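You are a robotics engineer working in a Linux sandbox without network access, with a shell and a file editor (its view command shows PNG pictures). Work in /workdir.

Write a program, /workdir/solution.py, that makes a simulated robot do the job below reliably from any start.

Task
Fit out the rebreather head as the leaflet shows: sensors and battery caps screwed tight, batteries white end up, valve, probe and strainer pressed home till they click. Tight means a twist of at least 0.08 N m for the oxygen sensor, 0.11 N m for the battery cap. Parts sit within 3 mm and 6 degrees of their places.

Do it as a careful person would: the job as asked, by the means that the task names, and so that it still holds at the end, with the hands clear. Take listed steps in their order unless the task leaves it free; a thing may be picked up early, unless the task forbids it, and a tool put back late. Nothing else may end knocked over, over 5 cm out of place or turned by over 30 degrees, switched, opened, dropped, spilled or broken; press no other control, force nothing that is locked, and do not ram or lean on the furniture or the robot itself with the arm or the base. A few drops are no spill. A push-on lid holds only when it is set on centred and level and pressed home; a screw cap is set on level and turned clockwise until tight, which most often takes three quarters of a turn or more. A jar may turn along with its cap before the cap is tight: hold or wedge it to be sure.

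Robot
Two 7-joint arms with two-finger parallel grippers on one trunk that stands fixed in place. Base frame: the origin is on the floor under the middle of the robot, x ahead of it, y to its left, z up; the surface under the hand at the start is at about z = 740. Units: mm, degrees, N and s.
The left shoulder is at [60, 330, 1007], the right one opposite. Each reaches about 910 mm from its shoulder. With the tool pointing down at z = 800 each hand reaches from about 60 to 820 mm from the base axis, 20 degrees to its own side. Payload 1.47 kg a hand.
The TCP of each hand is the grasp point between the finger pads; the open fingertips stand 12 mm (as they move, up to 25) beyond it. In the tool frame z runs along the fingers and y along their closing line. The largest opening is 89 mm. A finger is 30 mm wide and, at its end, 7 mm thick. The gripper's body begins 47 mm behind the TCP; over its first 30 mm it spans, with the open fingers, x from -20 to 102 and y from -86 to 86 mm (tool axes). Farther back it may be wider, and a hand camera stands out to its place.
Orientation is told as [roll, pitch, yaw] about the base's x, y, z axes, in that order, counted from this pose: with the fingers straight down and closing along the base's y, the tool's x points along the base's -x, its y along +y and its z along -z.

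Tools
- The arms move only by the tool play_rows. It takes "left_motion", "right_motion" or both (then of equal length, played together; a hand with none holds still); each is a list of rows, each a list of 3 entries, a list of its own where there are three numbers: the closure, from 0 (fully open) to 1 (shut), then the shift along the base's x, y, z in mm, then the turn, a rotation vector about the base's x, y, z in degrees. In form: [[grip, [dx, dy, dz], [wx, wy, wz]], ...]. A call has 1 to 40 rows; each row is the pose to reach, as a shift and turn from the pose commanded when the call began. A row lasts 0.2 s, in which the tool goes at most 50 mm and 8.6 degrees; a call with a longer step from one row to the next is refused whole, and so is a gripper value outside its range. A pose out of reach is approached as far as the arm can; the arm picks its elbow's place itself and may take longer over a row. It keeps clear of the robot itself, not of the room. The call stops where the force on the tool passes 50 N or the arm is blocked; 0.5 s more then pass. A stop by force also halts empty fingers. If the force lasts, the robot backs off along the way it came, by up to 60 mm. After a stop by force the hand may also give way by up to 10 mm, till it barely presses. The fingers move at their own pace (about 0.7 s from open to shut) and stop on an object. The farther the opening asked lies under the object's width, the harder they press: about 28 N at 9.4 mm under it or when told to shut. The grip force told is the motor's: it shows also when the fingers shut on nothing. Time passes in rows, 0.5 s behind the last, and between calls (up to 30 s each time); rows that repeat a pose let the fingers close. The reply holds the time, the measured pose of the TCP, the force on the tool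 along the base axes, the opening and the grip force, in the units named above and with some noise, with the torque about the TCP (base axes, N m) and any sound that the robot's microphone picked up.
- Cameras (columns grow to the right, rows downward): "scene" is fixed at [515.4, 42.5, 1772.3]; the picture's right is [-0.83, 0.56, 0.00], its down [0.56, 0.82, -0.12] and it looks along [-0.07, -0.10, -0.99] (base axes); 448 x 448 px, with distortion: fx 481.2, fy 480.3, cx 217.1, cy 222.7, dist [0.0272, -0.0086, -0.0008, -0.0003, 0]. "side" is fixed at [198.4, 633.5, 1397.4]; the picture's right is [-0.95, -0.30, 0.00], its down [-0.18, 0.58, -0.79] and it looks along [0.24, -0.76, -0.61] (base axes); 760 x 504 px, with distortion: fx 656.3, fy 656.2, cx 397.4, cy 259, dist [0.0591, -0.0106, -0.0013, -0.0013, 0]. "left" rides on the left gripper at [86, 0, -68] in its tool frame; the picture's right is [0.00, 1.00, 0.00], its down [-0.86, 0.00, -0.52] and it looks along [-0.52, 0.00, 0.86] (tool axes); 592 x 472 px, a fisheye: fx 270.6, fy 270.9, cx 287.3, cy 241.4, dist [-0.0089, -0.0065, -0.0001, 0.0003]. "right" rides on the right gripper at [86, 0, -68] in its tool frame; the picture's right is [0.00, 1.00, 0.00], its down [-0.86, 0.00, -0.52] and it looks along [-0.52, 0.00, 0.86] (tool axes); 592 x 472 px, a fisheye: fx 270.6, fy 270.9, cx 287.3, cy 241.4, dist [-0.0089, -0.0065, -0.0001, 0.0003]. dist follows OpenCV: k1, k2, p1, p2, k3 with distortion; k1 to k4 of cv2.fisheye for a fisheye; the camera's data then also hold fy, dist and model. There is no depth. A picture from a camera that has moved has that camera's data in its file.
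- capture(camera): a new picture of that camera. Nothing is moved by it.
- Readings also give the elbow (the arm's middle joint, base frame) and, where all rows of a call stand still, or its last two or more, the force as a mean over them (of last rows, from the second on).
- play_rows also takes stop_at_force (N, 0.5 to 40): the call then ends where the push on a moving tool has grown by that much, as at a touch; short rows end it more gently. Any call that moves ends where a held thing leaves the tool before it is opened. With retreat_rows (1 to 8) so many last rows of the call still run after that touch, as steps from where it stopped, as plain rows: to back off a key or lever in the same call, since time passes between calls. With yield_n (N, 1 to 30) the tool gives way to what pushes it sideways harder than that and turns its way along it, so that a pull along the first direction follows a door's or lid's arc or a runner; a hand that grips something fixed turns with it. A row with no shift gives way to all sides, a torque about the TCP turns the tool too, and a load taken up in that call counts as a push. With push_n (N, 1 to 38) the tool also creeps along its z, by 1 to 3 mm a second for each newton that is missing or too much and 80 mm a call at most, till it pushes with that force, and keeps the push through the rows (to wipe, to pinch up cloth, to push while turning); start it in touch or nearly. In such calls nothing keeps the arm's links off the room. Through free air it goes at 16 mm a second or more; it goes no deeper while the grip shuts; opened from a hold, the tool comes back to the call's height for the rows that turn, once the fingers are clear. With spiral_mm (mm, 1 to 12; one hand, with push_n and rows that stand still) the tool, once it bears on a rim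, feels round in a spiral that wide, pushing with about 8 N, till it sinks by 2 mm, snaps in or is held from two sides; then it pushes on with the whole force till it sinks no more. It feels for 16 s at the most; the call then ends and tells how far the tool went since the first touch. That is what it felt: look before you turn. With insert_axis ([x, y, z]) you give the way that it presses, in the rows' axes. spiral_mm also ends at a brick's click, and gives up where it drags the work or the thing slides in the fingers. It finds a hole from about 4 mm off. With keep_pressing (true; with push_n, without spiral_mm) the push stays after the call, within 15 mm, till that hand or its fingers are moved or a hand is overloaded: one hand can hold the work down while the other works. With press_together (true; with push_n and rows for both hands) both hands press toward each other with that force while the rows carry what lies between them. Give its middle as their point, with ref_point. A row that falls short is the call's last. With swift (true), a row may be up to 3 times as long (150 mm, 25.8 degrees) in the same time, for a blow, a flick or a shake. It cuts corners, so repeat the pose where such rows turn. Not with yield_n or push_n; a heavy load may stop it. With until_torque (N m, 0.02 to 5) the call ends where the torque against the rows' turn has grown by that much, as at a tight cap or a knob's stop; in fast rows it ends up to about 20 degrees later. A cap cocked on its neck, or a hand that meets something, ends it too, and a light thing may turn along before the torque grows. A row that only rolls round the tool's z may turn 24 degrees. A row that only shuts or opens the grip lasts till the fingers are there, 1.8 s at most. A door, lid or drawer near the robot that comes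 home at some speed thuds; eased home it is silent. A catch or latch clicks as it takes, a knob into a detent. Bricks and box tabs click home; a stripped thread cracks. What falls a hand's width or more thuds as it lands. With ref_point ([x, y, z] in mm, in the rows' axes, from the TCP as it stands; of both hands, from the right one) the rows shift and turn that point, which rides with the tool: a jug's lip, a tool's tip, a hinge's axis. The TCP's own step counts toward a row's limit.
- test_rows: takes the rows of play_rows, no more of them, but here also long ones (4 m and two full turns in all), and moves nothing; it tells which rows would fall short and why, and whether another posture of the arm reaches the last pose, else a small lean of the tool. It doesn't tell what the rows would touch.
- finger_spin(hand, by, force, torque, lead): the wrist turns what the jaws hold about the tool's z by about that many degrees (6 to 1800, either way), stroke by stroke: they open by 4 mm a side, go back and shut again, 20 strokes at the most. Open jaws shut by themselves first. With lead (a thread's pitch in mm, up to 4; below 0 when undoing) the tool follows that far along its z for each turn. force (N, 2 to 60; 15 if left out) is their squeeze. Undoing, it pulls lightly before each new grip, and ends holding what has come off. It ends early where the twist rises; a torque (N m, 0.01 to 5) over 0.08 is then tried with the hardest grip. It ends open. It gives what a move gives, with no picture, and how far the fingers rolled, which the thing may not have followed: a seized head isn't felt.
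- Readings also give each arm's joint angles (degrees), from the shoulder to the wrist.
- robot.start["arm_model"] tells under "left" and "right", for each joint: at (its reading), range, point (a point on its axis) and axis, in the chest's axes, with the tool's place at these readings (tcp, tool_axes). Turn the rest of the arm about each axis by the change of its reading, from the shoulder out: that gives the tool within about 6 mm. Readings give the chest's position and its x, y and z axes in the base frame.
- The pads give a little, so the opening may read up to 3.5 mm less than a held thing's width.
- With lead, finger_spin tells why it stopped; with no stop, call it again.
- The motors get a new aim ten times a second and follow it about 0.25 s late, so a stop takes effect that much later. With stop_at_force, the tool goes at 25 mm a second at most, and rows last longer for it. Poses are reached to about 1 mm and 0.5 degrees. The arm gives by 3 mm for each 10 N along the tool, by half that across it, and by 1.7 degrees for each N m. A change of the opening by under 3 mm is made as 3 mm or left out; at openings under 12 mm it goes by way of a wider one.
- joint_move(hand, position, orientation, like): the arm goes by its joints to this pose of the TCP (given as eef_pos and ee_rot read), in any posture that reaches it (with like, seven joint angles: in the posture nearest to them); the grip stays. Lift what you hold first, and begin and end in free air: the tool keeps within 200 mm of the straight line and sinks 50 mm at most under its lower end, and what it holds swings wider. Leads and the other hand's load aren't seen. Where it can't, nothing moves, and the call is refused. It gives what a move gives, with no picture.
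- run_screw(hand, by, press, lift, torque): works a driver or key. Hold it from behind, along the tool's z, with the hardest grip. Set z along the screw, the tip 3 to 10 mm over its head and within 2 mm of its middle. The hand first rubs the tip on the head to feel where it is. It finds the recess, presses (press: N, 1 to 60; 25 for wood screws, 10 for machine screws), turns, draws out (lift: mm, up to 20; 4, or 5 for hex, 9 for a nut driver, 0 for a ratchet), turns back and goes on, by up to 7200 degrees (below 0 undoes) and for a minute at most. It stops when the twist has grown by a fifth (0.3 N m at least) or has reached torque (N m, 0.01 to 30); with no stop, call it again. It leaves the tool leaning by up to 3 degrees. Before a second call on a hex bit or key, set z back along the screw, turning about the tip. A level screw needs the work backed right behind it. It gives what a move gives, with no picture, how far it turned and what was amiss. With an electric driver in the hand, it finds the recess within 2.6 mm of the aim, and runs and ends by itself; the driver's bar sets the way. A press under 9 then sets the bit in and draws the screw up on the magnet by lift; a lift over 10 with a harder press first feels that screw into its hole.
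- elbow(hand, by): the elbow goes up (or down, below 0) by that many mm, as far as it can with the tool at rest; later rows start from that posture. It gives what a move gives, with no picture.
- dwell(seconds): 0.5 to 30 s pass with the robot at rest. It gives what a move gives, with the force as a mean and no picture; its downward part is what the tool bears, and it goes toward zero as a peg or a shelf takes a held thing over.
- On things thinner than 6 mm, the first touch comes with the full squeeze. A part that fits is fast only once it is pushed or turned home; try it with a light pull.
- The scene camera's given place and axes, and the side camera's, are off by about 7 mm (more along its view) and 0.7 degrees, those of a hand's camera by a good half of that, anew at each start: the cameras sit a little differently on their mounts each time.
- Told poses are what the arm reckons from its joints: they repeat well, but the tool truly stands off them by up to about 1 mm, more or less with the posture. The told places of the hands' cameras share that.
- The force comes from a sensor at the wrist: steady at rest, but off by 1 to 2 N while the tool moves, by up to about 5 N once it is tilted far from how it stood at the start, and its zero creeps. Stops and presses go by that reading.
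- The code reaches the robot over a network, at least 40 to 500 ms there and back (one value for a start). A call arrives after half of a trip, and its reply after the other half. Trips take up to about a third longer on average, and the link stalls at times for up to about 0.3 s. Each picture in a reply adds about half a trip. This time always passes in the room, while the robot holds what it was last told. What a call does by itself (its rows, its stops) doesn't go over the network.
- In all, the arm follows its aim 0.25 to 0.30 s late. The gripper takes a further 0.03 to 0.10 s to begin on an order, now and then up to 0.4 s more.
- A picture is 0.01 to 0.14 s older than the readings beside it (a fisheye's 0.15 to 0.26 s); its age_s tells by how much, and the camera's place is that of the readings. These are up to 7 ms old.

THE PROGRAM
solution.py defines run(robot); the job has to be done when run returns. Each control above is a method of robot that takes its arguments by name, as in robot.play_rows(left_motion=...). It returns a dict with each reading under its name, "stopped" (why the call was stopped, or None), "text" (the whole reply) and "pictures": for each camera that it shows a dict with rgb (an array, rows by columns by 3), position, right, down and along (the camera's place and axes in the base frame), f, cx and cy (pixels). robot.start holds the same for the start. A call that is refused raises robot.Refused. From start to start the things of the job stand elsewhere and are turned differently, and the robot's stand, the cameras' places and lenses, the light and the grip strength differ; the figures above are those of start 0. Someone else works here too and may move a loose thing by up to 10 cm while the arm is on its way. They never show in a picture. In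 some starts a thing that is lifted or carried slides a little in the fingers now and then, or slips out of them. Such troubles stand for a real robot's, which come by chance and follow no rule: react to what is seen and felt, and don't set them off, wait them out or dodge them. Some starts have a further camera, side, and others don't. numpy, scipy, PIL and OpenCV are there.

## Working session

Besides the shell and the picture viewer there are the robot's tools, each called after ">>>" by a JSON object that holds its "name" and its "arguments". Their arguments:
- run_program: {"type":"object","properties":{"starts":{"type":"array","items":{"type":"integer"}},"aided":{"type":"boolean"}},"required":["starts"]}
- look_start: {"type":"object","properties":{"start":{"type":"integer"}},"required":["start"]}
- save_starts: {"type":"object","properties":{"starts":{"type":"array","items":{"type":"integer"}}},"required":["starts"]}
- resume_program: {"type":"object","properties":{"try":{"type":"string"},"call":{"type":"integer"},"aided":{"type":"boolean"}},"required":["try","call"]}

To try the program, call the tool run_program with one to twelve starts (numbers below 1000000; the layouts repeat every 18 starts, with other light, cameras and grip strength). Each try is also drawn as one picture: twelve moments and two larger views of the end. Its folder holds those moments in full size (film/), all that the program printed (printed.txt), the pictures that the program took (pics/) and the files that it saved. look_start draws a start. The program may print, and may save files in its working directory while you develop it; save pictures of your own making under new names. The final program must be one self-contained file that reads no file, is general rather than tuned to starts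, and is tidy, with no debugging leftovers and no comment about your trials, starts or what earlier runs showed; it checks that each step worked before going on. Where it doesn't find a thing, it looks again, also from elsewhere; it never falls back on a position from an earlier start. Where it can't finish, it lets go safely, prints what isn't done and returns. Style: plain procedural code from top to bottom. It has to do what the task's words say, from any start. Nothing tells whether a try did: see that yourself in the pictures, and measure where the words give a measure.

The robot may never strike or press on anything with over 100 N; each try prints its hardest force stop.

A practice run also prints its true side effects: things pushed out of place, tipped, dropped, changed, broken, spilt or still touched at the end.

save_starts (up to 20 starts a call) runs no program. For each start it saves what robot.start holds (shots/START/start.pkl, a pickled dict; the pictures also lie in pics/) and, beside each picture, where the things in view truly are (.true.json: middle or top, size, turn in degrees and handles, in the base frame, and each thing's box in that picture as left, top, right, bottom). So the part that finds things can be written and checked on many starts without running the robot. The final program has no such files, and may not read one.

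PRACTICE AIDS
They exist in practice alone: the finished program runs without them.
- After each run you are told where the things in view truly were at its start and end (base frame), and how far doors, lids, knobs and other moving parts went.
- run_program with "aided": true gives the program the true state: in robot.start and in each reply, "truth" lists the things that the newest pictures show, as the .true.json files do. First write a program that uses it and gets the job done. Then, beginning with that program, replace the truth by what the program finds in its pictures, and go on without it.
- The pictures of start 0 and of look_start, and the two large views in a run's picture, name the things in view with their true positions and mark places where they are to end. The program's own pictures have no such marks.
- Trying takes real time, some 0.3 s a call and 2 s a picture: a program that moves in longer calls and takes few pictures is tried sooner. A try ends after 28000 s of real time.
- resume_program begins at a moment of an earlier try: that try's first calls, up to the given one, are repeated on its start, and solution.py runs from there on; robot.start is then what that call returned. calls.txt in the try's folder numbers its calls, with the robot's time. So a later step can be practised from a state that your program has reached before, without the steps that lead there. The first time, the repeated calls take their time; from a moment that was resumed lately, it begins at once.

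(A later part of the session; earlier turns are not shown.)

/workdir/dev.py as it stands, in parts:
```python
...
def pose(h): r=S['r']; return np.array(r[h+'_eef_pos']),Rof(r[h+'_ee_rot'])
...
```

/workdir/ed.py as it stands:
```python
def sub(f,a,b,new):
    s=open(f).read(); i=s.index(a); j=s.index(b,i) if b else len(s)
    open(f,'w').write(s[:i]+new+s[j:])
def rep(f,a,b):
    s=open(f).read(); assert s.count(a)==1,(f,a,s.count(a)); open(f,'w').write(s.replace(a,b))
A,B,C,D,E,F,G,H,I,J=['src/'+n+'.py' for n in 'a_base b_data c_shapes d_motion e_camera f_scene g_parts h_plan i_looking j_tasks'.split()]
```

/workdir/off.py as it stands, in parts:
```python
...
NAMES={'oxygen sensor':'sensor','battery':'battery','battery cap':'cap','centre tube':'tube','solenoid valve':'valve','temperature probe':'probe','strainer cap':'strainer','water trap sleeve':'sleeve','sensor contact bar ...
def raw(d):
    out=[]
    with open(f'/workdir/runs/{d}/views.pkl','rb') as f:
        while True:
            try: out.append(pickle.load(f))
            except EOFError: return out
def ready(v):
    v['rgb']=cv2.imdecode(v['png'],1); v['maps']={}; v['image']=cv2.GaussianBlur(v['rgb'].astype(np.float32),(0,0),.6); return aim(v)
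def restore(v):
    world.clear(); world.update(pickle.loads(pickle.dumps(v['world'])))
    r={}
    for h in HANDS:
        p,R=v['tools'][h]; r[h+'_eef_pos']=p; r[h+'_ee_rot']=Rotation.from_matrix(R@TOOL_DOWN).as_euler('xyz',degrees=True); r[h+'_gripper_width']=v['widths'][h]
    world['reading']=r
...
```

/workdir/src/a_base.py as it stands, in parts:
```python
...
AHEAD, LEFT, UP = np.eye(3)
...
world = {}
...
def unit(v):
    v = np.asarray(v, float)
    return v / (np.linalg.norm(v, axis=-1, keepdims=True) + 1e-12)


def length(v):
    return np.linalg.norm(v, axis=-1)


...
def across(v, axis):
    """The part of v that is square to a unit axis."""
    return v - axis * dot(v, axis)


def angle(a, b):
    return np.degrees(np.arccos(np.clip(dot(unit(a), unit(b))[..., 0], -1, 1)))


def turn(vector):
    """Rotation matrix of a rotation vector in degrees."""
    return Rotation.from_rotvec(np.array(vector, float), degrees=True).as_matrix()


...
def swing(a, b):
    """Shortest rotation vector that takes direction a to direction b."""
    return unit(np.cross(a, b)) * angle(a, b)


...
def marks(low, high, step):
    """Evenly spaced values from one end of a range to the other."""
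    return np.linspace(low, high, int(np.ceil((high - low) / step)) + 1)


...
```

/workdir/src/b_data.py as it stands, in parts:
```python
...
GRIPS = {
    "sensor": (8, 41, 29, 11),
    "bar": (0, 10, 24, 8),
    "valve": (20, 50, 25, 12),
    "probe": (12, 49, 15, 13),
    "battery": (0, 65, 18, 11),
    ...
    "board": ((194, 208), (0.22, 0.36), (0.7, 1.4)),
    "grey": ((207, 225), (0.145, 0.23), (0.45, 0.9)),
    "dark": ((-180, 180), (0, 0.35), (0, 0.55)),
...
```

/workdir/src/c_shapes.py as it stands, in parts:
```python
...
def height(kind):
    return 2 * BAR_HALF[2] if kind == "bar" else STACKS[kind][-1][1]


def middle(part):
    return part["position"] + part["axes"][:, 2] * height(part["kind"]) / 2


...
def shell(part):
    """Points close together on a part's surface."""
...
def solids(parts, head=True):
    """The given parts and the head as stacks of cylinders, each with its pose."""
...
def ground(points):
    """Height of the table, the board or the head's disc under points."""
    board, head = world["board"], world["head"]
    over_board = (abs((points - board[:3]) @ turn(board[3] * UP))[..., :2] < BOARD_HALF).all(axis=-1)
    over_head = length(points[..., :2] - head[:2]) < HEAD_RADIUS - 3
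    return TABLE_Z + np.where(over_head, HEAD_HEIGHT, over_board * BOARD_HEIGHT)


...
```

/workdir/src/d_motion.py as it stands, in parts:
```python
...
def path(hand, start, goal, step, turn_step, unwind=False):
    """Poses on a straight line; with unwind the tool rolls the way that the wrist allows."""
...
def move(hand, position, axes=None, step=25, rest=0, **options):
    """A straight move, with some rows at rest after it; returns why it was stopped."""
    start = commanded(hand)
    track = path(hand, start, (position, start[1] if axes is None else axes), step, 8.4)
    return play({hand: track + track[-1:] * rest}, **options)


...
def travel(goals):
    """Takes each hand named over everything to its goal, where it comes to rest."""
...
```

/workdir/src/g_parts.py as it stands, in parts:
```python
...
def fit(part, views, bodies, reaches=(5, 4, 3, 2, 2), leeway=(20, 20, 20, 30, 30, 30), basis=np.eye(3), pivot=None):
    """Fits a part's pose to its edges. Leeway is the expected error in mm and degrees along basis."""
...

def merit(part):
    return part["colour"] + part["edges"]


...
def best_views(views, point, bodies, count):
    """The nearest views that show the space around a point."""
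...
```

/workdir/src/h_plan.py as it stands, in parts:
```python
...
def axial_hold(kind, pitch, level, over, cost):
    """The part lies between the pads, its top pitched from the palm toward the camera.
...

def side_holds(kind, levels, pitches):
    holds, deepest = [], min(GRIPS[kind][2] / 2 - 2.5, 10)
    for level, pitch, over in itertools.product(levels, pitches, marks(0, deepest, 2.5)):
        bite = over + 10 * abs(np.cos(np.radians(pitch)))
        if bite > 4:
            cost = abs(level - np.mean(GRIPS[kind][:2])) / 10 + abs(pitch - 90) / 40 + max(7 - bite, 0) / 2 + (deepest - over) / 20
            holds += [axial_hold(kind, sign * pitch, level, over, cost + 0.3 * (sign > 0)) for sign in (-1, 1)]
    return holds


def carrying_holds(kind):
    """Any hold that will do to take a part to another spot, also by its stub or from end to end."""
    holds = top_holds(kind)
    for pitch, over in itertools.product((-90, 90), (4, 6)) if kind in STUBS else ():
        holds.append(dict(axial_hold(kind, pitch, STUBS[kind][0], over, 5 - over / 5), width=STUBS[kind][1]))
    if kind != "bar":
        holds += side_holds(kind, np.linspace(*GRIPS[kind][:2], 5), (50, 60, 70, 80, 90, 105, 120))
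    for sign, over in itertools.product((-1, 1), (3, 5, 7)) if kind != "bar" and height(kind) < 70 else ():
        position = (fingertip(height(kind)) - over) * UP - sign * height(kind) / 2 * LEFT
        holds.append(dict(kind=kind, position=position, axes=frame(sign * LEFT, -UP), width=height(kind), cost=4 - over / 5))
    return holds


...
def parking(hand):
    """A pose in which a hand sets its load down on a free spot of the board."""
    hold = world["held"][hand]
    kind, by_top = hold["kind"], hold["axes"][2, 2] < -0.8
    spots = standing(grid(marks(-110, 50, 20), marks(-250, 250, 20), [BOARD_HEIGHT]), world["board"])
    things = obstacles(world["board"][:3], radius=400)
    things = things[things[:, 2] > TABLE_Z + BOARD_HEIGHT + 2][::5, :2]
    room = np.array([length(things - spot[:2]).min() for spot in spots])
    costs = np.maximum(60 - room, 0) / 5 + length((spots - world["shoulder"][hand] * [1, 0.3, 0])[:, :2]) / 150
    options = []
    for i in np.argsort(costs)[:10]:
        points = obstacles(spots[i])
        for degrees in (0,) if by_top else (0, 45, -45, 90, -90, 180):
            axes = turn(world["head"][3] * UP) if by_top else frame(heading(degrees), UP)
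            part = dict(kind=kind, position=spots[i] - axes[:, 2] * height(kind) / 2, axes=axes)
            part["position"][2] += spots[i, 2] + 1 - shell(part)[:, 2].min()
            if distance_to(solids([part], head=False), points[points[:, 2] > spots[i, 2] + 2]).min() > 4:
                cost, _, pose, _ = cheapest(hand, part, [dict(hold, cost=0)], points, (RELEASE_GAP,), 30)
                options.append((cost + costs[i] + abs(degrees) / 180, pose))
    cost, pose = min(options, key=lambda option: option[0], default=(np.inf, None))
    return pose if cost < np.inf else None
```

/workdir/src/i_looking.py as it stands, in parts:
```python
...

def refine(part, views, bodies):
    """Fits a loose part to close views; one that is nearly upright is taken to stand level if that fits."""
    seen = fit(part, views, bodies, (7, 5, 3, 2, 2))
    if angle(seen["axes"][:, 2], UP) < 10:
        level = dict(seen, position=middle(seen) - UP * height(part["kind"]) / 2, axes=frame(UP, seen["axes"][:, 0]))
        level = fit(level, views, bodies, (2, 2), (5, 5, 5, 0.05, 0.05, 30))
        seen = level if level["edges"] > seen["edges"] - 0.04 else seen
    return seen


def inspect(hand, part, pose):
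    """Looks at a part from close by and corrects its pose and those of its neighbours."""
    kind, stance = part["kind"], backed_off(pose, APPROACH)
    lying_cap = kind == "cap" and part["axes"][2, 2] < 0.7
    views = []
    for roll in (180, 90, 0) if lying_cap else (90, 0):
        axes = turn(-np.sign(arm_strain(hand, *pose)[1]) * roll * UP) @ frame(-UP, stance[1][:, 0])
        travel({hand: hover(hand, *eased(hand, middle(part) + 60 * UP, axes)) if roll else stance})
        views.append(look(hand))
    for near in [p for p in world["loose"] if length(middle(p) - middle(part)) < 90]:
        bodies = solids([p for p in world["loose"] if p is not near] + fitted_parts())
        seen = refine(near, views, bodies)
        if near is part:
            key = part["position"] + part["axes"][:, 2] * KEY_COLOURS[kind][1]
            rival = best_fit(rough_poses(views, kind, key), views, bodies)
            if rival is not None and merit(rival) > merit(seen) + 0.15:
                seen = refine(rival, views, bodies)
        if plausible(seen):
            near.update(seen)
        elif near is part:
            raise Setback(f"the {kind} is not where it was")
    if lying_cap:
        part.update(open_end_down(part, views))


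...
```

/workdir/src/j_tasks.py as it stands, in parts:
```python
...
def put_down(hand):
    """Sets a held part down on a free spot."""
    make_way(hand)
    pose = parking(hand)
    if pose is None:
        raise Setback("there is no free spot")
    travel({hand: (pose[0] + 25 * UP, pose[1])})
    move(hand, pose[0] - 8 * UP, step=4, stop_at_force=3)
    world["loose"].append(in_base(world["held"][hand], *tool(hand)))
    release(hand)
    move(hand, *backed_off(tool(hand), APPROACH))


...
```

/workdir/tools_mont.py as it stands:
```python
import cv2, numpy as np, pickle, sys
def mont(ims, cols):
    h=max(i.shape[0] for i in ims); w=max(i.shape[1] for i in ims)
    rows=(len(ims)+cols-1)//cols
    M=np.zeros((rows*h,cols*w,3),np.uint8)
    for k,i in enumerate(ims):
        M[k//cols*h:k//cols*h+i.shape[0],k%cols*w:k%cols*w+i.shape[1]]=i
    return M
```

```bash
cd /workdir && cat devwrap.py lg.sh mt.py off.py rs.py x1.py u14.py; ls; ls runs | tail -30
```

```text
# ---- development wrapper ----
import os, pickle, time, traceback
np.set_printoptions(suppress=True, precision=1, linewidth=200)
_LOG = open("log.txt", "w"); _VIEWS = []; _STACK = []
_START = int(os.path.basename(os.getcwd()).split("start")[-1]) if "start" in os.path.basename(os.getcwd()) else -1
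_NAMES={'oxygen sensor':'sensor','battery':'battery','battery cap':'cap','centre tube':'tube','solenoid valve':'valve','temperature probe':'probe','strainer cap':'strainer','water trap sleeve':'sleeve','sensor contact bar':'bar','rebreather head':'head'}
_TRUTH = [[]]
def log(*a): print("%6.1f" % world["reading"]["time"], " " * len(_STACK), *a, file=_LOG, flush=True)
def _things(T): return (T["things"] if isinstance(T, dict) else T) or []
def _err(part):
    c = middle(part); ts = [t for t in _TRUTH[0] if _NAMES.get(t["name"]) == part["kind"]]
    if not ts: return "-"
    t = min(ts, key=lambda t: length(c - t["centre"]))
    return "err %s tilt %.1f/%s" % (c - t["centre"], angle(part["axes"][:, 2], UP), t["tilt"])
def _desc(p): return "%s c%s a%s e%.2f c%.2f %s" % (p["kind"], middle(p), np.round(p["axes"][:, 2], 2).tolist(), p.get("edges", -1), p.get("colour", -1), _err(p))
def _hold(h): return "hold p%s pitch %.1f roll %.1f e%.2f" % (h["position"], np.degrees(np.arctan2(h["axes"][0, 2], -h["axes"][2, 2])), np.degrees(np.arcsin(h["axes"][1, 2])), h.get("edges", -1))
_send = send
def send(control, **k):
    r = _send(control, **k)
    hands = [h for h in HANDS if h + "_motion" in k or k.get("hand") == h]
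    opts = {a: b for a, b in k.items() if not a.endswith("motion") and a not in ("hand", "insert_axis")}
    extra = [l[:110] for l in r["text"].split("\n") if l and not l.startswith(("stopped", "left_", "right_", "time", "chest", "left joints", "right joints", "truth"))]
    for h in hands:
        log(".", control[:6], h[0], len(k.get(h + "_motion", [])), opts or "", r[h + "_eef_pos"], r[h + "_ee_rot"], "F", r[h + "_contact_force"], "w", r[h + "_gripper_width"],
            ("J", [round(j) for j in r[h + "_joint angles"]], np.round(arm_strain(h, *tool(h)))) if k.get("swift") or control != "play_rows" else "",
            ("foot %.1f %s" % (foot_level(h), _off(h))) if h in world["held"] and not k.get("swift") else "", (r["stopped"] or "")[:90], extra or "")
    return r
def look(hand):
    reply = world["robot"].capture(camera=hand); listen(reply)
    view = make_view(hand, reply["pictures"][hand])
    if reply.get("truth"): _TRUTH[0] = _things(reply["truth"])
    keep = {k: v for k, v in view.items() if k not in ("image", "maps", "rgb")}
    keep.update(png=cv2.imencode(".png", view["rgb"])[1], truth=_TRUTH[0], stack=list(_STACK), time=world["reading"]["time"], tools={h: tool(h) for h in HANDS}, widths={h: width(h) for h in HANDS},
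        world=pickle.loads(pickle.dumps({k: v for k, v in world.items() if k not in ("robot", "reading")})))
    _VIEWS.append(0); log("look", hand[0], "#%d" % (len(_VIEWS) - 1))
    with open("views.pkl", "ab") as f: pickle.dump(keep, f)
    return view
def _wrap(name, after=None, quiet=False):
    f = globals()[name]
    def g(*a, **k):
        if not quiet: log(">", name, [x for x in a if isinstance(x, str)])
        _STACK.append(name); t = time.process_time()
        try: r = f(*a, **k)
        except Setback as e:
            _STACK.pop(); log("!", name, e); raise
        _STACK.pop()
        if after: log("<", name, "cpu %.1f" % (time.process_time() - t), after(r, *a))
        return r
    globals()[name] = g
def _head():
    t = [t for t in _TRUTH[0] if t["name"] == "rebreather head"]
    return "head %s true %s" % (world["head"], (t[0]["centre"], t[0]["yaw"]) if t else "")
for _n in ("get_bearings", "survey", "pick", "hand_over", "put_down", "rearrange", "set_in", "screw_tight", "press_home", "fill", "reset_posture", "close_on"): _wrap(_n)
_wrap("find_sockets", lambda r, *a: (r, _head()), True)
_wrap("calibrate", lambda r, h, v: (round(r, 2), np.round(world["calibration"][h], 2).tolist(), _head()), True)
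_wrap("find_board", lambda r, *a: world["board"], True)
_wrap("find_leaflet", lambda r, *a: world["leaflet"], True)
_wrap("find_loose_parts", lambda r, *a: "".join("\n            " + _desc(p) for p in world["loose"]), True)
_wrap("fit_head", lambda r, *a: (round(r, 2), _head()), True)
_wrap("inspect", lambda r, h, p, pose: _desc(p), True)
_wrap("follow_side_hold", lambda r, h, v: (_hold(world["held"][h]), _err(in_base(world["held"][h], *tool(h)))), True)
_wrap("follow_top_hold", lambda r, v: (_hold(world["held"][v["hand"]]), _err(in_base(world["held"][v["hand"]], *v["tool"]))), True)
_wrap("feel_for_hole", lambda r, h, p: _hold(world["held"][h]), True)
def _off(h):
    p = in_base(world["held"][h], *tool(h))["position"]
    d = min((p - at_place(q, 0)["position"] for q in PLACES if PLACES[q][0] == world["held"][h]["kind"]), key=lambda d: length(d[:2]))
    return str((d * [1, 1, 0] @ tool(h)[1])[:2]) if length(d[:2]) < 12 else ""
_wrap("plan", lambda r, *a: (round(r[0], 1), (r[2], middle(r[1]), r[4] and _hold(r[4])) if len(r) > 1 else ""), True)
_wrap("seen_in_place", lambda r, *a: (a[0], r), True)
_close = close_on
def close_on(hand, hold, pose):
    log("grasp", _hold(hold), "lean %.0f" % angle(pose[1][:, 2], -UP)); return _close(hand, hold, pose)
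_run = run
def run(robot):
    if robot.start.get("truth"): _TRUTH[0] = _things(robot.start["truth"])
    try: (globals().get("dev_run") or _run)(robot)
    except Exception:
        traceback.print_exc(file=_LOG); _LOG.flush(); print(traceback.format_exc()[-400:])
    log("END", world["fitted"], "rss", __import__("resource").getrusage(0).ru_maxrss // 1024)
#!/bin/bash
# lg.sh run start from to : compact log between sim times
awk -v a=$3 -v b=$4 '{t=$1+0} t>=a && t<=b && $1 ~ /^[0-9]/' runs/$1_start$2/log.txt | sed -E "s/np.float(64|32)//g; s/\('J'.*\]\)\)//; s/stopped in row ([0-9]+) \((left|right) hand\): the force on the tool changed.*/STOP\1/; s/ true \(.*//; s/cpu [0-9.]+//; s/play_r //; s/'//g; s/ +/ /g" | grep -v " look [lr] #X" | cut -c1-${5:-190}
"""mock test of the whole flow with stub vision and collision checks"""
import os; os.environ['OMP_NUM_THREADS']=os.environ['OPENBLAS_NUM_THREADS']='1'
exec(open('/workdir/off.py').read())
from mock import Mock
from multiprocessing import Pool
import traceback,io,contextlib
W=pickle.load(open('worlds.pkl','rb'))
G=globals()
look=lambda hand:None
track_head=lambda v:None
follow_side_hold=lambda h,v:None
follow_top_hold=lambda v:None
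fit=lambda p,*a,**k:dict(p,edges=1,colour=1)
rough_poses=lambda *a:[]
best_fit=lambda *a:None
open_end_down=lambda c,v:c
seen_in_place=lambda *a:True
clicked=lambda:True
survey=lambda p:None
ST={}
def stack(): return [f.name for f in traceback.extract_stack() if f.filename.startswith('/workdir/src')]
_close=close_on
def close_on(hand,hold,pose):
    ST['closing']=(hand,hold['width']); _close(hand,hold,pose); ST['closing']=None
_set_in=set_in
def set_in(hand,place):
    ST['place']=place; _set_in(hand,place); ST['place']=None
def wrap(n):
    f=G[n]
    def g(*a):
        print(n,[x for x in a if isinstance(x,str)],end='; '); return f(*a)
    G[n]=g
for n in('rearrange','put_down','reset_posture'): wrap(n)
def hook(s,h,k):
    w=s.r[h+'_gripper_width']
    if h in world['held']: w=max(w,world['held'][h]['width'])
    if ST.get('closing') and ST['closing'][0]==h: w=max(w,ST['closing'][1])
    s.r[h+'_gripper_width']=w
    stop=False
    if k.get('stop_at_force') and h in world['held']:
        part=in_base(world['held'][h],s.P[h],s.R[h])
        d=(world['head'][2]+PLACES[ST['place']][3]-part['position'][2]) if ST.get('place') else 751-shell(part)[:,2].min()
        if d>0: s.P[h]=s.P[h]+d*UP; s.r['stopped']='force'; stop=True
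    st=arm_strain(h,s.P[h],s.R[h])
    if st[0]>651 or abs(st[1])>170 or st[2]<20: ST['msgs'].setdefault(('reach',h,tuple(stack()[2:-2])),np.round(st).tolist())
    if (k.get('swift') or not k.get('stop_at_force')) and not k.get('push_n'):
        pts=obstacles(s.P[h],radius=260)
        c=clearance(pts,[(s.P[h],s.R[h])],w) if w>5 else 15
        if c<(4 if k.get('swift') else 1) and 'close_on' not in stack(): ST['msgs'].setdefault(('near',h,tuple(stack()[2:-2])),(round(c,1),s.P[h].round().tolist()))
        o=other(h); c=clearance(placed(hand_shell(round(s.r[o+'_gripper_width'])),s.P[o],s.R[o]),[(s.P[h],s.R[h])],w)
        if c<(14 if k.get('swift') else 1): ST['msgs'].setdefault(('hands',h,tuple(stack()[2:-2])),(round(c,1),s.P[h].round().tolist()))
    return stop
def one(n):
    out=io.StringIO(); ST.clear(); ST['msgs']={}; t=time.time()
    with contextlib.redirect_stdout(out):
        r=Mock(n); r.G=G; r.hook=hook; world.clear(); world.update(pickle.loads(pickle.dumps(W[n]))); world['robot']=r; world['commanded']={}; world['reading']=r.reply()
        try:
            for place in PLACES:
                try: fill(place)
                except Setback as e: print('SETBACK',place,e,end='; '); world['held'].clear(); world['fitted'][place]=PLACES[place][4]
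            for hand in HANDS: travel({hand:rest_pose(hand)})
        except Exception: print(traceback.format_exc()[-700:])
    return '%d sim %.0f cpu %.0f: %s\n'%(n,r.r['time'],time.time()-t,out.getvalue())+''.join('     %s %s\n'%kv for kv in ST['msgs'].items())
with Pool(2) as P:
    for x in P.imap(one,eval(sys.argv[1])): print(x,end='',flush=True)
import glob,pickle,sys,time,os
sys.path.insert(0,'/workdir')
from tools_mont import mont
for f in sorted(glob.glob('/workdir/src/*.py')): exec(compile(open(f).read(),f,'exec'))
np.set_printoptions(suppress=True,precision=1,linewidth=180)
NAMES={'oxygen sensor':'sensor','battery':'battery','battery cap':'cap','centre tube':'tube','solenoid valve':'valve','temperature probe':'probe','strainer cap':'strainer','water trap sleeve':'sleeve','sensor contact bar':'bar'}
def raw(d):
    out=[]
    with open(f'/workdir/runs/{d}/views.pkl','rb') as f:
        while True:
            try: out.append(pickle.load(f))
            except EOFError: return out
def ready(v):
    v['rgb']=cv2.imdecode(v['png'],1); v['maps']={}; v['image']=cv2.GaussianBlur(v['rgb'].astype(np.float32),(0,0),.6); return aim(v)
def restore(v):
    world.clear(); world.update(pickle.loads(pickle.dumps(v['world'])))
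    r={}
    for h in HANDS:
        p,R=v['tools'][h]; r[h+'_eef_pos']=p; r[h+'_ee_rot']=Rotation.from_matrix(R@TOOL_DOWN).as_euler('xyz',degrees=True); r[h+'_gripper_width']=v['widths'][h]
    world['reading']=r
def load(s):
    V=raw(f'{9 if s<9 else 10:03d}_start{s}'); restore(V[-1]); T={}
    for v in V:
        for t in v['truth']:
            if t['name'] in NAMES: T[t['name'],tuple(t['centre'])]=t
    return [ready(v) for v in V],list(T.values())
def draw(view,part,im,col=(0,255,255),s=1,o0=(0,0)):
    for u in project(view,outline(part,view['eye'])[0])-o0: cv2.circle(im,(int((u[0]+.5)*s),int((u[1]+.5)*s)),0 if s<4 else 1,col,-1)
def crop(view,part,size=200,mm=50,label='',mark=True):
    c=middle(part); u=np.round(project(view,c)); h=int(270*mm/np.linalg.norm(view['eye']-c))
    im=cv2.getRectSubPix(view['rgb'],(2*h+1,2*h+1),tuple(map(float,u)))
    im=cv2.resize(im,(size,size),interpolation=cv2.INTER_CUBIC)[:,:,::-1].copy()
    if mark: draw(view,part,im,s=size/(2*h+1),o0=u-h)
    cv2.putText(im,label,(2,12),0,.4,(0,0,255)); return im
def from_truth(t,V):
    kind=NAMES[t['name']]; c=np.array(t['centre'])
    if kind=='bar': return dict(kind=kind,position=c-8*UP,axes=turn((t['yaw']+90)*UP))
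    if t['tilt']<3: dirs=[UP]
    else: dirs=[heading(a)*np.sin(np.radians(t['tilt']))+UP*np.cos(np.radians(t['tilt'])) for a in ([t['yaw']+90,t['yaw']-90] if t['tilt']>45 else range(0,360,10))]
    A=frame(np.array(dirs),[.6,.7,.4]); P=c-A[...,2]*height(kind)/2
    vs=best_views(V,c,solids([]),4)
    ps=[fit(dict(kind=kind,position=P[i],axes=A[i]),vs,[],(2,),(.5,)*6) for i in range(len(A))]
    i=int(np.argmax([merit(p) for p in ps])); return dict(kind=kind,position=P[i],axes=A[i])
"""rs.py TRY VIEW CODEFILE: sets up a resume and prints the call number"""
import json,sys,re,os
t,view,code=sys.argv[1],int(sys.argv[2]),sys.argv[3]
cfg=json.load(open('resume.json')) if os.path.exists('resume.json') else {}
cfg[t.split('start')[1]]={'try':t,'view':view,'code':code}
json.dump(cfg,open('resume.json','w'))
caps=[l.split() for l in open(f'runs/{t}/calls.txt') if 'capture' in l]
print(caps[view])
hand=[h for h in world["held"]][0]; place=[p for p in PLACES if p not in world["fitted"]][0]
world["sounds"].clear()
kind,_,rim,seat,home=PLACES[place]
move(hand,*pose_over(hand,place,rim+14),rest=2)
line_up(hand,place)
pose=pose_over(hand,place,seat-8)
move(hand,*pose,step=2.5,stop_at_force=4)
press(hand,pose[0],9,foot_level(hand)-seat)
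log("second")
press(hand,pose[0],27,foot_level(hand)-seat+3)
send("dwell",seconds=1); log(world["sounds"])
let_go(hand)
look(hand)
exec(open('/workdir/off.py').read())
V=raw('016_start21'); v=V[-1]; restore(v); v=ready(v)
print(world['board'],world['head']); 
for p in world['loose']: print(p['kind'],middle(p),p['axes'][:,2].round(2).tolist())
part=[p for p in world['loose'] if p['kind']=='probe'][0]
hold=dict(axial_hold('probe',60,39.75,0,0)); print(hold['position'])
for over in (0,2.5,5):
    world['held']={'right':axial_hold('probe',60,39.75,over,0)}
    print(over,world['held']['right']['position'],parking('right'))
cv2.imwrite('v/u14.png',mont([crop(ready(x),part,500,120) for x in V[-2:]],2))
__pycache__
ba_head.py
build.sh
cal005.pkl
calib0.pkl
cases011.pkl
dbg.py
dev.py
dev_survey.py
devwrap.py
ed.py
ev.py
exp.py
exp2.py
groups011.pkl
lg.sh
m_motion_old.py
mem.log
mk_loose.py
mk_truth.py
mock.py
mt.py
off.py
pics
ps.log
resume.json
resume.py
rs.py
runs
shots
solution.py
src
st.py
start0
t1.py
t2.py
t3.py
t4.py
t5.py
t6.py
t7.py
t8.py
t9.py
tools_cam.py
tools_mont.py
tools_truth.py
truth_parts.pkl
u1.py
u10.pkl
u10.py
u11.py
u12.py
u13.py
u14.py
u15.py
u16.py
u2.py
u3.py
u4.py
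u5.py
u6.py
u7.py
u8.py
u9.py
v
worlds.pkl
x1.py
011_start14
011_start17
011_start3
011_start5
011_start7
011_start9
012_start0
013_start0
014_start20
014_start21
014_start22
014_start23
014_start24
014_start26
014_start28
014_start29
014_start30
014_start31
014_start33
014_start34
015_start21
016_start21
016_start22
016_start23
016_start24
016_start26
016_start28
016_start30
016_start33
016_start34
```

```bash
cd /workdir && cat runs/016_start21/printed.txt | head -20; ./lg.sh 016 21 0 3000 200 | grep -v "^ *[0-9.]* \. " | grep -v "look [lr]" | grep -v fit_head | sed -n '1,200p' | tail -80; grep -A14 "find_loose_parts" runs/016_start21/log.txt | head -20
```

```text
probe: the probe is out of reach
probe: there is no free spot
probe: there is no free spot
probe: there is no free spot
probe: there is no free spot
probe: there is no free spot
there is no free spot
Not done: probe, left battery, right battery, left cap, right cap, tube, sleeve, strainer
 302.2 < follow_top_hold (hold p[-0.6 -0. 55.3] pitch -0.1 roll 0.1 e0.76, err [0.8 1.1 0.3] tilt 0.5/0)
 305.3 < follow_top_hold (hold p[-0.4 -0.1 55.3] pitch -0.5 roll 0.1 e0.71, err [ 0.1 0.8 -0.1] tilt 0.3/0)
 313.5 > screw_tight [right, middle sensor]
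 405.3 < seen_in_place (middle sensor, np.True_)
 405.3 > fill [right sensor]
 405.3 < plan ((6.7), (left, array([601. , 126.3, 766.7]), hold p[ 0. 0. 54.7] pitch 0.0 roll 0.0 e-1.00))
 405.3 > pick [left]
 421.4 < inspect sensor c[600.8 126.5 766.3] a[-0.92, 0.4, -0.0] e0.81 c0.82 err [ 0.8 -0.5 0.3] tilt 90.1/90
 426.5 grasp hold p[12. 0. 19.7] pitch -90.0 roll 0.0 e-1.00 lean 20
 426.5 > close_on [left]
 433.1 > hand_over [left]
 442.1 < follow_side_hold (hold p[12. 0. 19.3] pitch -90.0 roll 0.2 e-1.00, err [-0.3 0.7 0.2] tilt 45.1/45)
 444.7 grasp hold p[ 0. 0. 54.7] pitch 0.0 roll 0.0 e-1.00 lean 45
 444.7 > close_on [right]
 451.8 > set_in [right, right sensor]
 458.0 < follow_top_hold (hold p[ 0.1 0.1 55.3] pitch -0.1 roll -0.1 e0.73, err [0.1 1. 0.2] tilt 0.4/0)
 461.4 < follow_top_hold (hold p[ 0.2 0. 55.3] pitch -0.2 roll 0.0 e0.73, err [ 0.1 0.8 -0.4] tilt 0.2/0)
 469.4 > screw_tight [right, right sensor]
 561.2 < seen_in_place (right sensor, np.True_)
 561.2 > fill [contact bar]
 561.2 < plan ((0.3), (right, array([539.5, 114.4, 768.2]), None))
 561.2 > pick [right]
 569.7 < inspect bar c[539.8 115.8 767.7] a[0.0, -0.0, 1.0] e0.93 c0.84 err [-0.2 0.8 -1.3] tilt 0.0/0
 573.7 grasp hold p[ 0. 0. 26.9] pitch 0.0 roll 0.0 e-1.00 lean 0
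 573.7 > close_on [right]
 579.3 > set_in [right, contact bar]
 582.7 < follow_top_hold (hold p[ 0.1 0. 26.8] pitch -0.2 roll 0.1 e0.81, err [-0.1 0.8 -1.1] tilt 0.1/0)
 585.3 < follow_top_hold (hold p[ 0.1 0. 26.8] pitch -0.2 roll 0.1 e0.77, err [ 0.7 0. -0.7] tilt 0.1/0)
 594.0 < seen_in_place (contact bar, np.True_)
 594.0 > fill [valve]
 594.0 < plan (inf, (left, array([ 442.5, -247.9, 764.2]), None))
 594.0 > rearrange [valve]
 594.0 > pick [left]
 611.1 < inspect valve c[ 440.8 -248.5 764.4] a[0.44, 0.9, 0.01] e0.73 c0.83 err [-1.2 -0.5 0.4] tilt 89.4/90
 616.2 grasp hold p[-5.5 0. 18.9] pitch -90.0 roll 0.0 e-1.00 lean 10
 616.2 > close_on [left]
 621.9 > put_down [left]
 632.2 < plan ((4.8), (left, array([443.3, -52.2, 764. ]), hold p[ 0. 0. 62.9] pitch 0.0 roll 0.0 e-1.00))
 632.2 > pick [left]
 641.2 < inspect valve c[444. -52.4 763.5] a[0.71, 0.7, 0.01] e0.75 c0.90 err [-1. -0.4 0.5] tilt 89.2/90
 645.6 grasp hold p[20. 0. 14.9] pitch -90.0 roll 0.0 e-1.00 lean 1
 645.6 > close_on [left]
 651.5 > hand_over [left]
 661.5 < follow_side_hold (hold p[19.8 0. 14.8] pitch -90.0 roll -0.0 e-1.00, err [-0.4 -0.3 0.2] tilt 45.2/46)
 664.1 grasp hold p[ 0. 0. 62.9] pitch 0.0 roll 0.0 e-1.00 lean 45
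 664.1 > close_on [right]
 670.5 > set_in [right, valve]
 676.9 < follow_top_hold (hold p[-0.4 -0.3 63.1] pitch 0.7 roll 0.3 e0.56, err [0.2 1. 0.6] tilt 0.5/1)
 680.0 < follow_top_hold (hold p[ 0.1 -0.5 63.1] pitch 0.1 roll 0.5 e0.59, err [0. 0.1 0.4] tilt 0.6/1)
 709.9 < seen_in_place (valve, np.True_)
 709.9 > fill [probe]
 709.9 < plan (inf, (left, array([ 583.8, -197.1, 756.6]), None))
 709.9 > rearrange [probe]
 709.9 ! rearrange the probe is out of reach
 709.9 ! fill the probe is out of reach
 709.9 > survey [probe]
 728.4 < seen_in_place (probe, np.False_)
 728.4 < find_loose_parts 
 728.4 > fill [probe]
 728.4 < plan (inf, (left, array([ 584.4, -196.3, 758. ]), None))
 728.4 > rearrange [probe]
 728.4 > pick [right]
 748.1 < inspect probe c[ 584.5 -196.3 758.3] a[0.96, -0.26, 0.06] e0.78 c0.87 err [0.5 0.7 0.3] tilt 86.4/90
 752.6 grasp hold p[-34.4 0. 44.9] pitch 60.0 roll 0.0 e-1.00 lean 26
 752.6 > close_on [right]
 758.5 > put_down [right]
 758.5 ! put_down there is no free spot
 758.5 ! rearrange there is no free spot
 758.5 ! fill there is no free spot
 758.5 > put_down [right]
 758.5 ! put_down there is no free spot
 758.5 > put_down [right]
 758.5 ! put_down there is no free spot
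 758.5 > put_down [right]
 758.5 ! put_down there is no free spot
 758.5 > put_down [right]
 758.5 ! put_down there is no free spot
 758.5 > put_down [right]
 758.5 ! put_down there is no free spot
 758.5 END {left sensor: 53, middle sensor: 53, right sensor: 53, contact bar: 93, valve: 53} rss 254
  83.3   < find_loose_parts cpu 16.0 
            bar c[539.3 114.8 768.5] a[-0.06, 0.01, 1.0] e0.91 c0.79 err [-0.7 -0.2 -0.5] tilt 3.4/0
            sleeve c[ 420.7 -150.3  770.1] a[0.01, 0.0, 1.0] e0.94 c0.91 err [-0.3 -0.3  1.1] tilt 0.6/0
            cap c[ 557.3 -294.9  764.4] a[0.02, 0.03, 1.0] e0.83 c0.88 err [ 0.3  0.1 -0.6] tilt 2.0/0
            cap c[395.4  17.6 757.7] a[1.0, 0.04, -0.01] e0.77 c0.90 err [ 0.4 -0.4  0.7] tilt 90.5/90
            probe c[ 583.8 -197.1  756.6] a[0.96, -0.27, -0.06] e0.68 c0.86 err [-0.2 -0.1 -1.4] tilt 93.3/90
            sensor c[600.3 126.9 767.7] a[-0.91, 0.41, -0.02] e0.84 c0.86 err [ 0.3 -0.1  1.7] tilt 91.0/90
            sensor c[643.8  57.3 767.1] a[-0.86, -0.52, -0.01] e0.73 c0.82 err [-0.2  0.3  1.1] tilt 90.5/90
            sensor c[414.9 169.5 766.5] a[-0.93, 0.37, -0.01] e0.78 c0.56 err [-0.1 -1.5  1.5] tilt 90.7/91
            strainer c[ 674.7 -258.9  761.9] a[0.04, -0.01, 1.0] e0.95 c0.99 err [-0.3  1.1  2.9] tilt 2.1/0
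            battery c[ 611.5 -342.4  783.6] a[-0.0, 0.0, 1.0] e0.85 c0.92 err [0.5 0.6 0.6] tilt 0.4/0
            battery c[ 379.5 -329.7  750.1] a[-1.0, -0.0, 0.0] e0.91 c0.85 err [ 1.5 -0.7  1.1] tilt 89.8/90
            valve c[ 442.5 -247.9  764.2] a[0.44, 0.9, -0.02] e0.72 c0.85 err [0.5 0.1 0.2] tilt 90.9/90
            tube c[650.4 188.8 791. ] a[0.0, -0.0, 1.0] e0.83 c0.70 err [-0.6 -0.2  0. ] tilt 0.2/0
  83.3  > fill ['left sensor']
--
 728.4   < find_loose_parts cpu 5.8 
            sleeve c[ 421.  -150.1  771.3] a[0.01, -0.01, 1.0] e0.95 c0.85 err [ 0.  -0.1  2.3] tilt 0.5/0
            cap c[394.8  17.1 757.8] a[1.0, 0.04, -0.04] e0.88 c0.87 err [-0.2 -0.9  0.8] tilt 92.2/90
            cap c[ 557.4 -294.8  765.5] a[0.02, 0.02, 1.0] e0.88 c0.87 err [0.4 0.2 0.5] tilt 1.6/0
```

```bash
cd /workdir && ./lg.sh 016 30 400 460 220
```

```text
 415.7 . finger l 0 {by: 1800, torque: 0.17, lead: 1.0} [587.2, -29.7, 849.0] [0.4, 0.1, 148.2] F [0.1, 0.5, 0.1] w 43.5 the twist at the wrist rose to the torque asked for [fingers rolled: 1.0, strokes: 2]
 417.6 . l 5 [587.0, -29.3, 878.5] [0.4, 0.1, 148.2] F [-0.2, 0.3, -0.2] w 40.5 
 417.6 look l #32
 417.6 < fit_head ((0.85), head [629.9 -30.2 739.4 0.3]
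 417.6 < seen_in_place (middle sensor, np.True_)
 417.6 > fill [right sensor]
 417.6 < plan ((7.5), (left, array([552. , 194.2, 765.8]), hold p[ 0. 0. 54.7] pitch 0.0 roll 0.0 e-1.00))
 417.6 > pick [left]
 426.4 . l 12 {swift: True} [551.7, 194.4, 885.7] [0.1, 0.1, 145.4] F [-0.2, 0.2, 0.0] w 45.6 
 426.4 look l #33
 431.1 . l 16 {swift: True} [519.8, 147.1, 822.3] [0.1, -33.6, 55.8] F [-0.7, 0.3, -0.3] w 45.1 
 431.1 look l #34
 431.1 < inspect sensor c[551.7 195.2 765. ] a[0.58, 0.81, 0.01] e0.81 c0.76 err [-1.3 -0.8 -0. ] tilt 89.4/90
 436.8 . l 12 {swift: True} [525.3, 157.4, 827.2] [-0.1, -22.6, 54.5] F [-0.6, 0.0, -0.3] w 45.6 
 436.8 grasp hold p[ 5.6 0. 20. ] pitch -112.0 roll 0.0 e-1.00 lean 23
 436.8 > close_on [left]
 439.9 . l 11 {stop_at_force: 5} [534.8, 172.5, 785.4] [-0.1, -22.7, 54.5] F [-0.5, 0.1, -0.3] w 45.6 
 441.3 . l 1 [534.9, 172.3, 785.5] [-0.1, -22.7, 54.5] F [-0.6, 0.2, -0.2] w 28.4 
 442.9 . l 3 [529.7, 164.2, 808.6] [0.3, -22.7, 54.4] F [-0.3, 0.2, -0.2] w 23.5 foot 48.4 
 442.9 > hand_over [left]
 444.0 . l 28 {swift: True} [530.0, 164.4, 813.8] [0.2, -22.7, 54.4] F [-0.4, -0.1, -0.4] w 0.0 stopped in row 1 (left hand): the held thing left the tool; the commanded pose is now the 
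 444.0 ! hand_over the sensor slipped out of the left hand
 444.0 ! fill the sensor slipped out of the left hand
 444.0 > survey [right sensor]
 448.8 . l 19 {swift: True} [369.7, 500.0, 996.7] [-0.1, 0.0, -151.2] F [-0.1, 0.2, -0.2] w 88.8 
 451.4 . r 6 {swift: True} [370.1, -500.0, 996.6] [0.0, 0.0, 151.3] F [-0.5, 0.5, -0.5] w 88.8 
 454.9 . l 13 {swift: True} [515.8, 127.7, 975.6] [0.3, 12.0, 156.3] F [-0.2, 0.3, 0.0] w 88.8 
 454.9 . r 13 {swift: True} [513.3, -181.9, 974.9] [-0.1, 12.2, -161.9] F [-0.3, 0.7, -0.7] w 88.8 
 454.9 look l #35
 454.9 look r #36
 458.7 . l 8 {swift: True} [672.4, 158.2, 975.2] [-0.2, 12.1, 164.0] F [-0.4, 0.1, -0.1] w 88.8 
 458.7 . r 8 {swift: True} [670.5, -213.5, 974.1] [0.3, 11.9, -169.1] F [0.0, 0.4, -0.6] w 88.8 
 458.7 look l #37
 458.7 look r #38
```

```bash
cd /workdir && cat > e1.py <<'E'
from ed import *
rep(B,'"grey": ((207, 225), (0.145, 0.23), (0.45, 0.9)),','"grey": ((200, 222), (0.14, 0.215), (0.38, 0.92)),')
sub(H,'def side_holds','def carrying_holds','''def side_holds(kind, levels, pitches):
    """Holds across a part in which its axis runs far enough behind the fingertips not to be squeezed out."""
    low, top, span, _ = GRIPS[kind]
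    holds, deepest = [], min(span / 2 - 2.5, 10)
    for level, pitch, over in itertools.product(levels, pitches, marks(0, deepest, 2.5)):
        between_pads = np.clip([level - 10, level + 10], low + 2, top - 2) - level
        bite = over + max(between_pads * np.cos(np.radians(pitch)))
        if bite > 4:
            cost = abs(level - (low + top) / 2) / 10 + abs(pitch - 90) / 40 + max(7 - bite, 0) / 2 + (deepest - over) / 20
            holds += [axial_hold(kind, sign * pitch, level, over, cost + 0.3 * (sign > 0)) for sign in (-1, 1)]
    return holds


''')
rep(H,'part["position"][2] += spots[i, 2] + 1 - shell(part)[:, 2].min()','part["position"][2] += spots[i, 2] + 5 - shell(part)[:, 2].min()')
rep(J,'''    travel({hand: (pose[0] + 25 * UP, pose[1])})
    move(hand, pose[0] - 8 * UP, step=4, stop_at_force=3)''','''    travel({hand: (pose[0] + 20 * UP, pose[1])})
    move(hand, pose[0] - 13 * UP, step=4, stop_at_force=3)''')
sub(I,'def refine','def inspect','''def refine(part, views, bodies):
    return settle(fit(part, views, bodies, (7, 5, 3, 2, 2)), views, bodies)


''')
rep(G,'def merit(part):','''def settle(part, views, bodies):
    """A part that nearly stands or lies level is taken to do so, and to rest on the ground, if that fits."""
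    axis = part["axes"][:, 2]
    level = np.sign(axis[2]) * UP if abs(axis[2]) > 0.7 else unit(across(axis, UP))
    if angle(axis, level) > 10:
        return part
    axes = turn(swing(axis, level)) @ part["axes"]
    settled = dict(part, position=middle(part) - level * height(part["kind"]) / 2, axes=axes)
    points = shell(settled)
    gap = (points[:, 2] - ground(points)).min()
    resting = abs(gap) < 3.5
    settled["position"] = settled["position"] - resting * gap * UP
    settled = fit(settled, views, bodies, (2, 2), (5, 5, 0.1 if resting else 5, 0.05, 0.05, 30))
    return settled if settled["edges"] > part["edges"] - 0.06 else part


def merit(part):''')
E
python3 e1.py && cat > u17.py <<'E'
import os; os.environ['OMP_NUM_THREADS']=os.environ['OPENBLAS_NUM_THREADS']='1'
exec(open('/workdir/off.py').read())
from multiprocessing import Pool
def one(d):
    V=raw(d); i=[k for k,v in enumerate(V) if 'get_bearings' not in v['stack']][0]
    restore(V[i]); vs=[ready(v) for v in V[:i]]; T=[t for v in V[:i] for t in v['truth']]
    out=[]
    for p in world['loose']:
        bodies=solids([q for q in world['loose'] if q is not p])
        near=best_views(vs,middle(p),bodies,4)
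        if len(near)<2: continue
        p0=fit(p,near,bodies,(2,)); q=settle(p0,near,bodies)
        ts=[t for t in T if NAMES.get(t['name'])==p['kind']]; t=min(ts,key=lambda t:length(middle(p)-t['centre']))
        out.append((d,p['kind'],middle(p0)-t['centre'],middle(q)-t['centre'],angle(p0['axes'][:,2],UP),angle(q['axes'][:,2],UP),t['tilt'],p0['edges'],q['edges'],q is p0))
    return out
with Pool(2) as P: R=sum(P.map(one,[os.path.basename(d) for d in sorted(glob.glob('runs/016_*'))]),[])
for r in R:
    if r[-1] or length(r[3])>2: print(r[0],r[1],r[2],r[3],'tilt %.1f %.1f %s e %.2f %.2f %s'%r[4:])
print(len(R),np.sqrt(np.mean([r[2]**2 for r in R],0)),np.sqrt(np.mean([r[3]**2 for r in R],0)))
E
python3 u17.py
```

```text
016_start21 probe [-0.2 -0.2 -1.5] [-0.2 -0.2 -1.5] tilt 93.4 93.4 90 e 0.67 0.67 True
016_start21 strainer [-0.3  1.1  2.9] [-0.3  1.1  2.9] tilt 1.6 1.6 0 e 0.94 0.94 True
016_start22 probe [-1.2  0.1  1.1] [-1.2  0.1  1.1] tilt 91.9 91.9 90 e 0.82 0.82 True
016_start22 sensor [-0.  -2.   0.7] [-0.1 -2.   0.5] tilt 90.8 90.0 90 e 0.76 0.76 False
016_start23 bar [-0.7  1.4 -1.9] [-0.7  1.4 -1.9] tilt 0.9 0.0 0 e 0.80 0.80 False
016_start23 probe [ 0.5  1.8 -0.4] [0.5 1.9 0.5] tilt 89.8 90.0 90 e 0.70 0.70 False
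016_start23 sensor [-2.5 -0.4  0.5] [-2.  -0.1 -0.4] tilt 90.3 90.0 90 e 0.73 0.71 False
016_start23 strainer [-0.9  0.7 -0.4] [-0.9  0.7 -0.4] tilt 19.5 19.5 20 e 0.93 0.93 True
016_start24 tube [-0.4  1.6  0.6] [-0.4  1.6  0.6] tilt 95.6 95.6 96 e 0.84 0.84 True
016_start26 cap [ 0.5 -1.5 -2.2] [ 0.5 -1.5 -2.2] tilt 1.2 1.2 0 e 0.84 0.84 True
016_start30 sensor [-1.5 -1.8  0.7] [-1.4 -1.5  0.6] tilt 92.5 90.0 90 e 0.70 0.71 False
016_start30 battery [ 1.8 -1.6  1.9] [ 1.8 -1.6  1.9] tilt 90.1 90.1 90 e 0.86 0.86 True
016_start30 battery [-1.2 -0.1  4.1] [-1.2 -0.1  4.1] tilt 103.1 103.1 90 e 0.66 0.66 True
016_start33 sensor [-0.6  1.2  0.2] [-0.6  1.2  0.2] tilt 94.6 94.6 94 e 0.82 0.82 True
016_start33 battery [-0.6  1.8  1.2] [-1.4  1.6 -0.1] tilt 91.8 90.0 90 e 0.82 0.79 False
016_start34 sleeve [-0.1  0.5  0.9] [-0.1  0.5  0.9] tilt 16.9 16.9 17 e 0.95 0.95 True
016_start34 sensor [0.  1.5 2. ] [0.  1.5 2. ] tilt 117.8 117.8 118 e 0.75 0.75 True
016_start34 tube [-0.3  0.8  0.9] [-0.3  0.8  0.9] tilt 95.0 95.0 96 e 0.76 0.76 True
116 [0.7 0.8 1. ] [0.7 0.7 0.8]
```

```bash
cd /workdir && sed -e 's/^def one(d):/import inspect as _i\nsrc=open("src\/g_parts.py").read(); a=src.index("def settle"); exec(src[a:src.index("def merit")].replace("> part[\\"edges\\"] - 0.06","> -1"))\ndef one(d):/' -e 's/if r\[-1\] or length(r\[3\])>2/if r[-2]<r[-3]-0.03 or length(r[3])>2.5/' u17.py > u18.py && python3 u18.py
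```

```text
016_start21 probe [-0.2 -0.2 -1.5] [-0.1 -0.1  0.5] tilt 93.4 90.0 90 e 0.67 0.51 False
016_start21 strainer [-0.3  1.1  2.9] [0.2 0.7 0.6] tilt 1.6 0.0 0 e 0.94 0.82 False
016_start22 cap [-0.2 -0.5 -0.6] [-0.2 -0.3 -0. ] tilt 1.1 0.0 0 e 0.89 0.85 False
016_start22 probe [-1.2  0.1  1.1] [-2.  -0.2 -0.6] tilt 91.9 90.0 90 e 0.82 0.76 False
016_start22 battery [0.2 0.6 2.1] [-0.2  0.4  0.6] tilt 1.3 0.0 0 e 0.86 0.83 False
016_start23 cap [-0.1  0.8 -0.7] [-0.1  0.8 -0. ] tilt 1.7 0.0 0 e 0.83 0.78 False
016_start23 sensor [-0.6  1.3 -1.6] [-0.4  1.2 -0.5] tilt 89.4 90.0 90 e 0.69 0.66 False
016_start23 battery [-0.6 -0.2 -0.7] [-0.3 -0.2  0.4] tilt 0.6 0.0 0 e 0.75 0.71 False
016_start24 bar [ 0.7 -0.2 -0. ] [ 0.6 -0.2  0.1] tilt 2.4 0.0 0 e 0.83 0.80 False
016_start24 probe [ 0.6 -1.1  0.1] [ 0.6 -1.1  0.4] tilt 85.4 90.0 90 e 0.78 0.74 False
016_start24 sensor [-0.1 -0.3  0.9] [-0.1 -0.1 -0.3] tilt 89.3 90.0 90 e 0.75 0.70 False
016_start24 battery [ 1.  -0.6 -0.1] [ 1.  -0.6  0.5] tilt 0.8 0.0 0 e 0.84 0.81 False
016_start24 tube [-0.4  1.6  0.6] [-0.6  1.6  2.9] tilt 95.6 90.0 96 e 0.84 0.68 False
016_start26 cap [ 0.5 -1.5 -2.2] [ 0.6 -0.9 -0.1] tilt 1.2 0.0 0 e 0.84 0.69 False
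016_start26 cap [-0.7 -0.5 -1.7] [-0.2 -0.1 -0. ] tilt 0.7 0.0 0 e 0.62 0.57 False
016_start28 cap [-0.2  0.3 -0.7] [-0.4  0.3 -0.8] tilt 93.9 90.0 90 e 0.90 0.86 False
016_start30 sleeve [-1.  -0.2  0.9] [-0.9  0.2  0.1] tilt 1.0 0.0 0 e 0.88 0.85 False
016_start30 battery [ 1.8 -1.6  1.9] [ 2.4 -2.1  4.5] tilt 90.1 90.0 90 e 0.86 0.62 False
016_start30 battery [-1.2 -0.1  4.1] [-1.2 -0.1  4.1] tilt 103.1 103.1 90 e 0.66 0.66 True
016_start30 valve [0.6 0.2 1.3] [ 0.5 -0.4 -0.7] tilt 91.7 90.0 90 e 0.88 0.82 False
016_start33 sensor [-0.6  1.2  0.2] [-0.5  1.  -0.3] tilt 94.6 90.0 94 e 0.82 0.75 False
016_start34 cap [-0.   0.6  0.7] [-0.1  0.6  0. ] tilt 1.6 0.0 0 e 0.94 0.90 False
016_start34 strainer [0.1 0.9 1.7] [-0.   0.7  0.6] tilt 1.4 0.0 0 e 0.92 0.89 False
016_start34 valve [-0.7  0.9  0.7] [-1.1  0.7 -0.6] tilt 89.1 90.0 90 e 0.89 0.85 False
016_start34 tube [-0.3  0.8  0.9] [-0.4  0.9  2.9] tilt 95.0 90.0 96 e 0.76 0.64 False
116 [0.7 0.8 1. ] [0.7 0.7 0.9]
```

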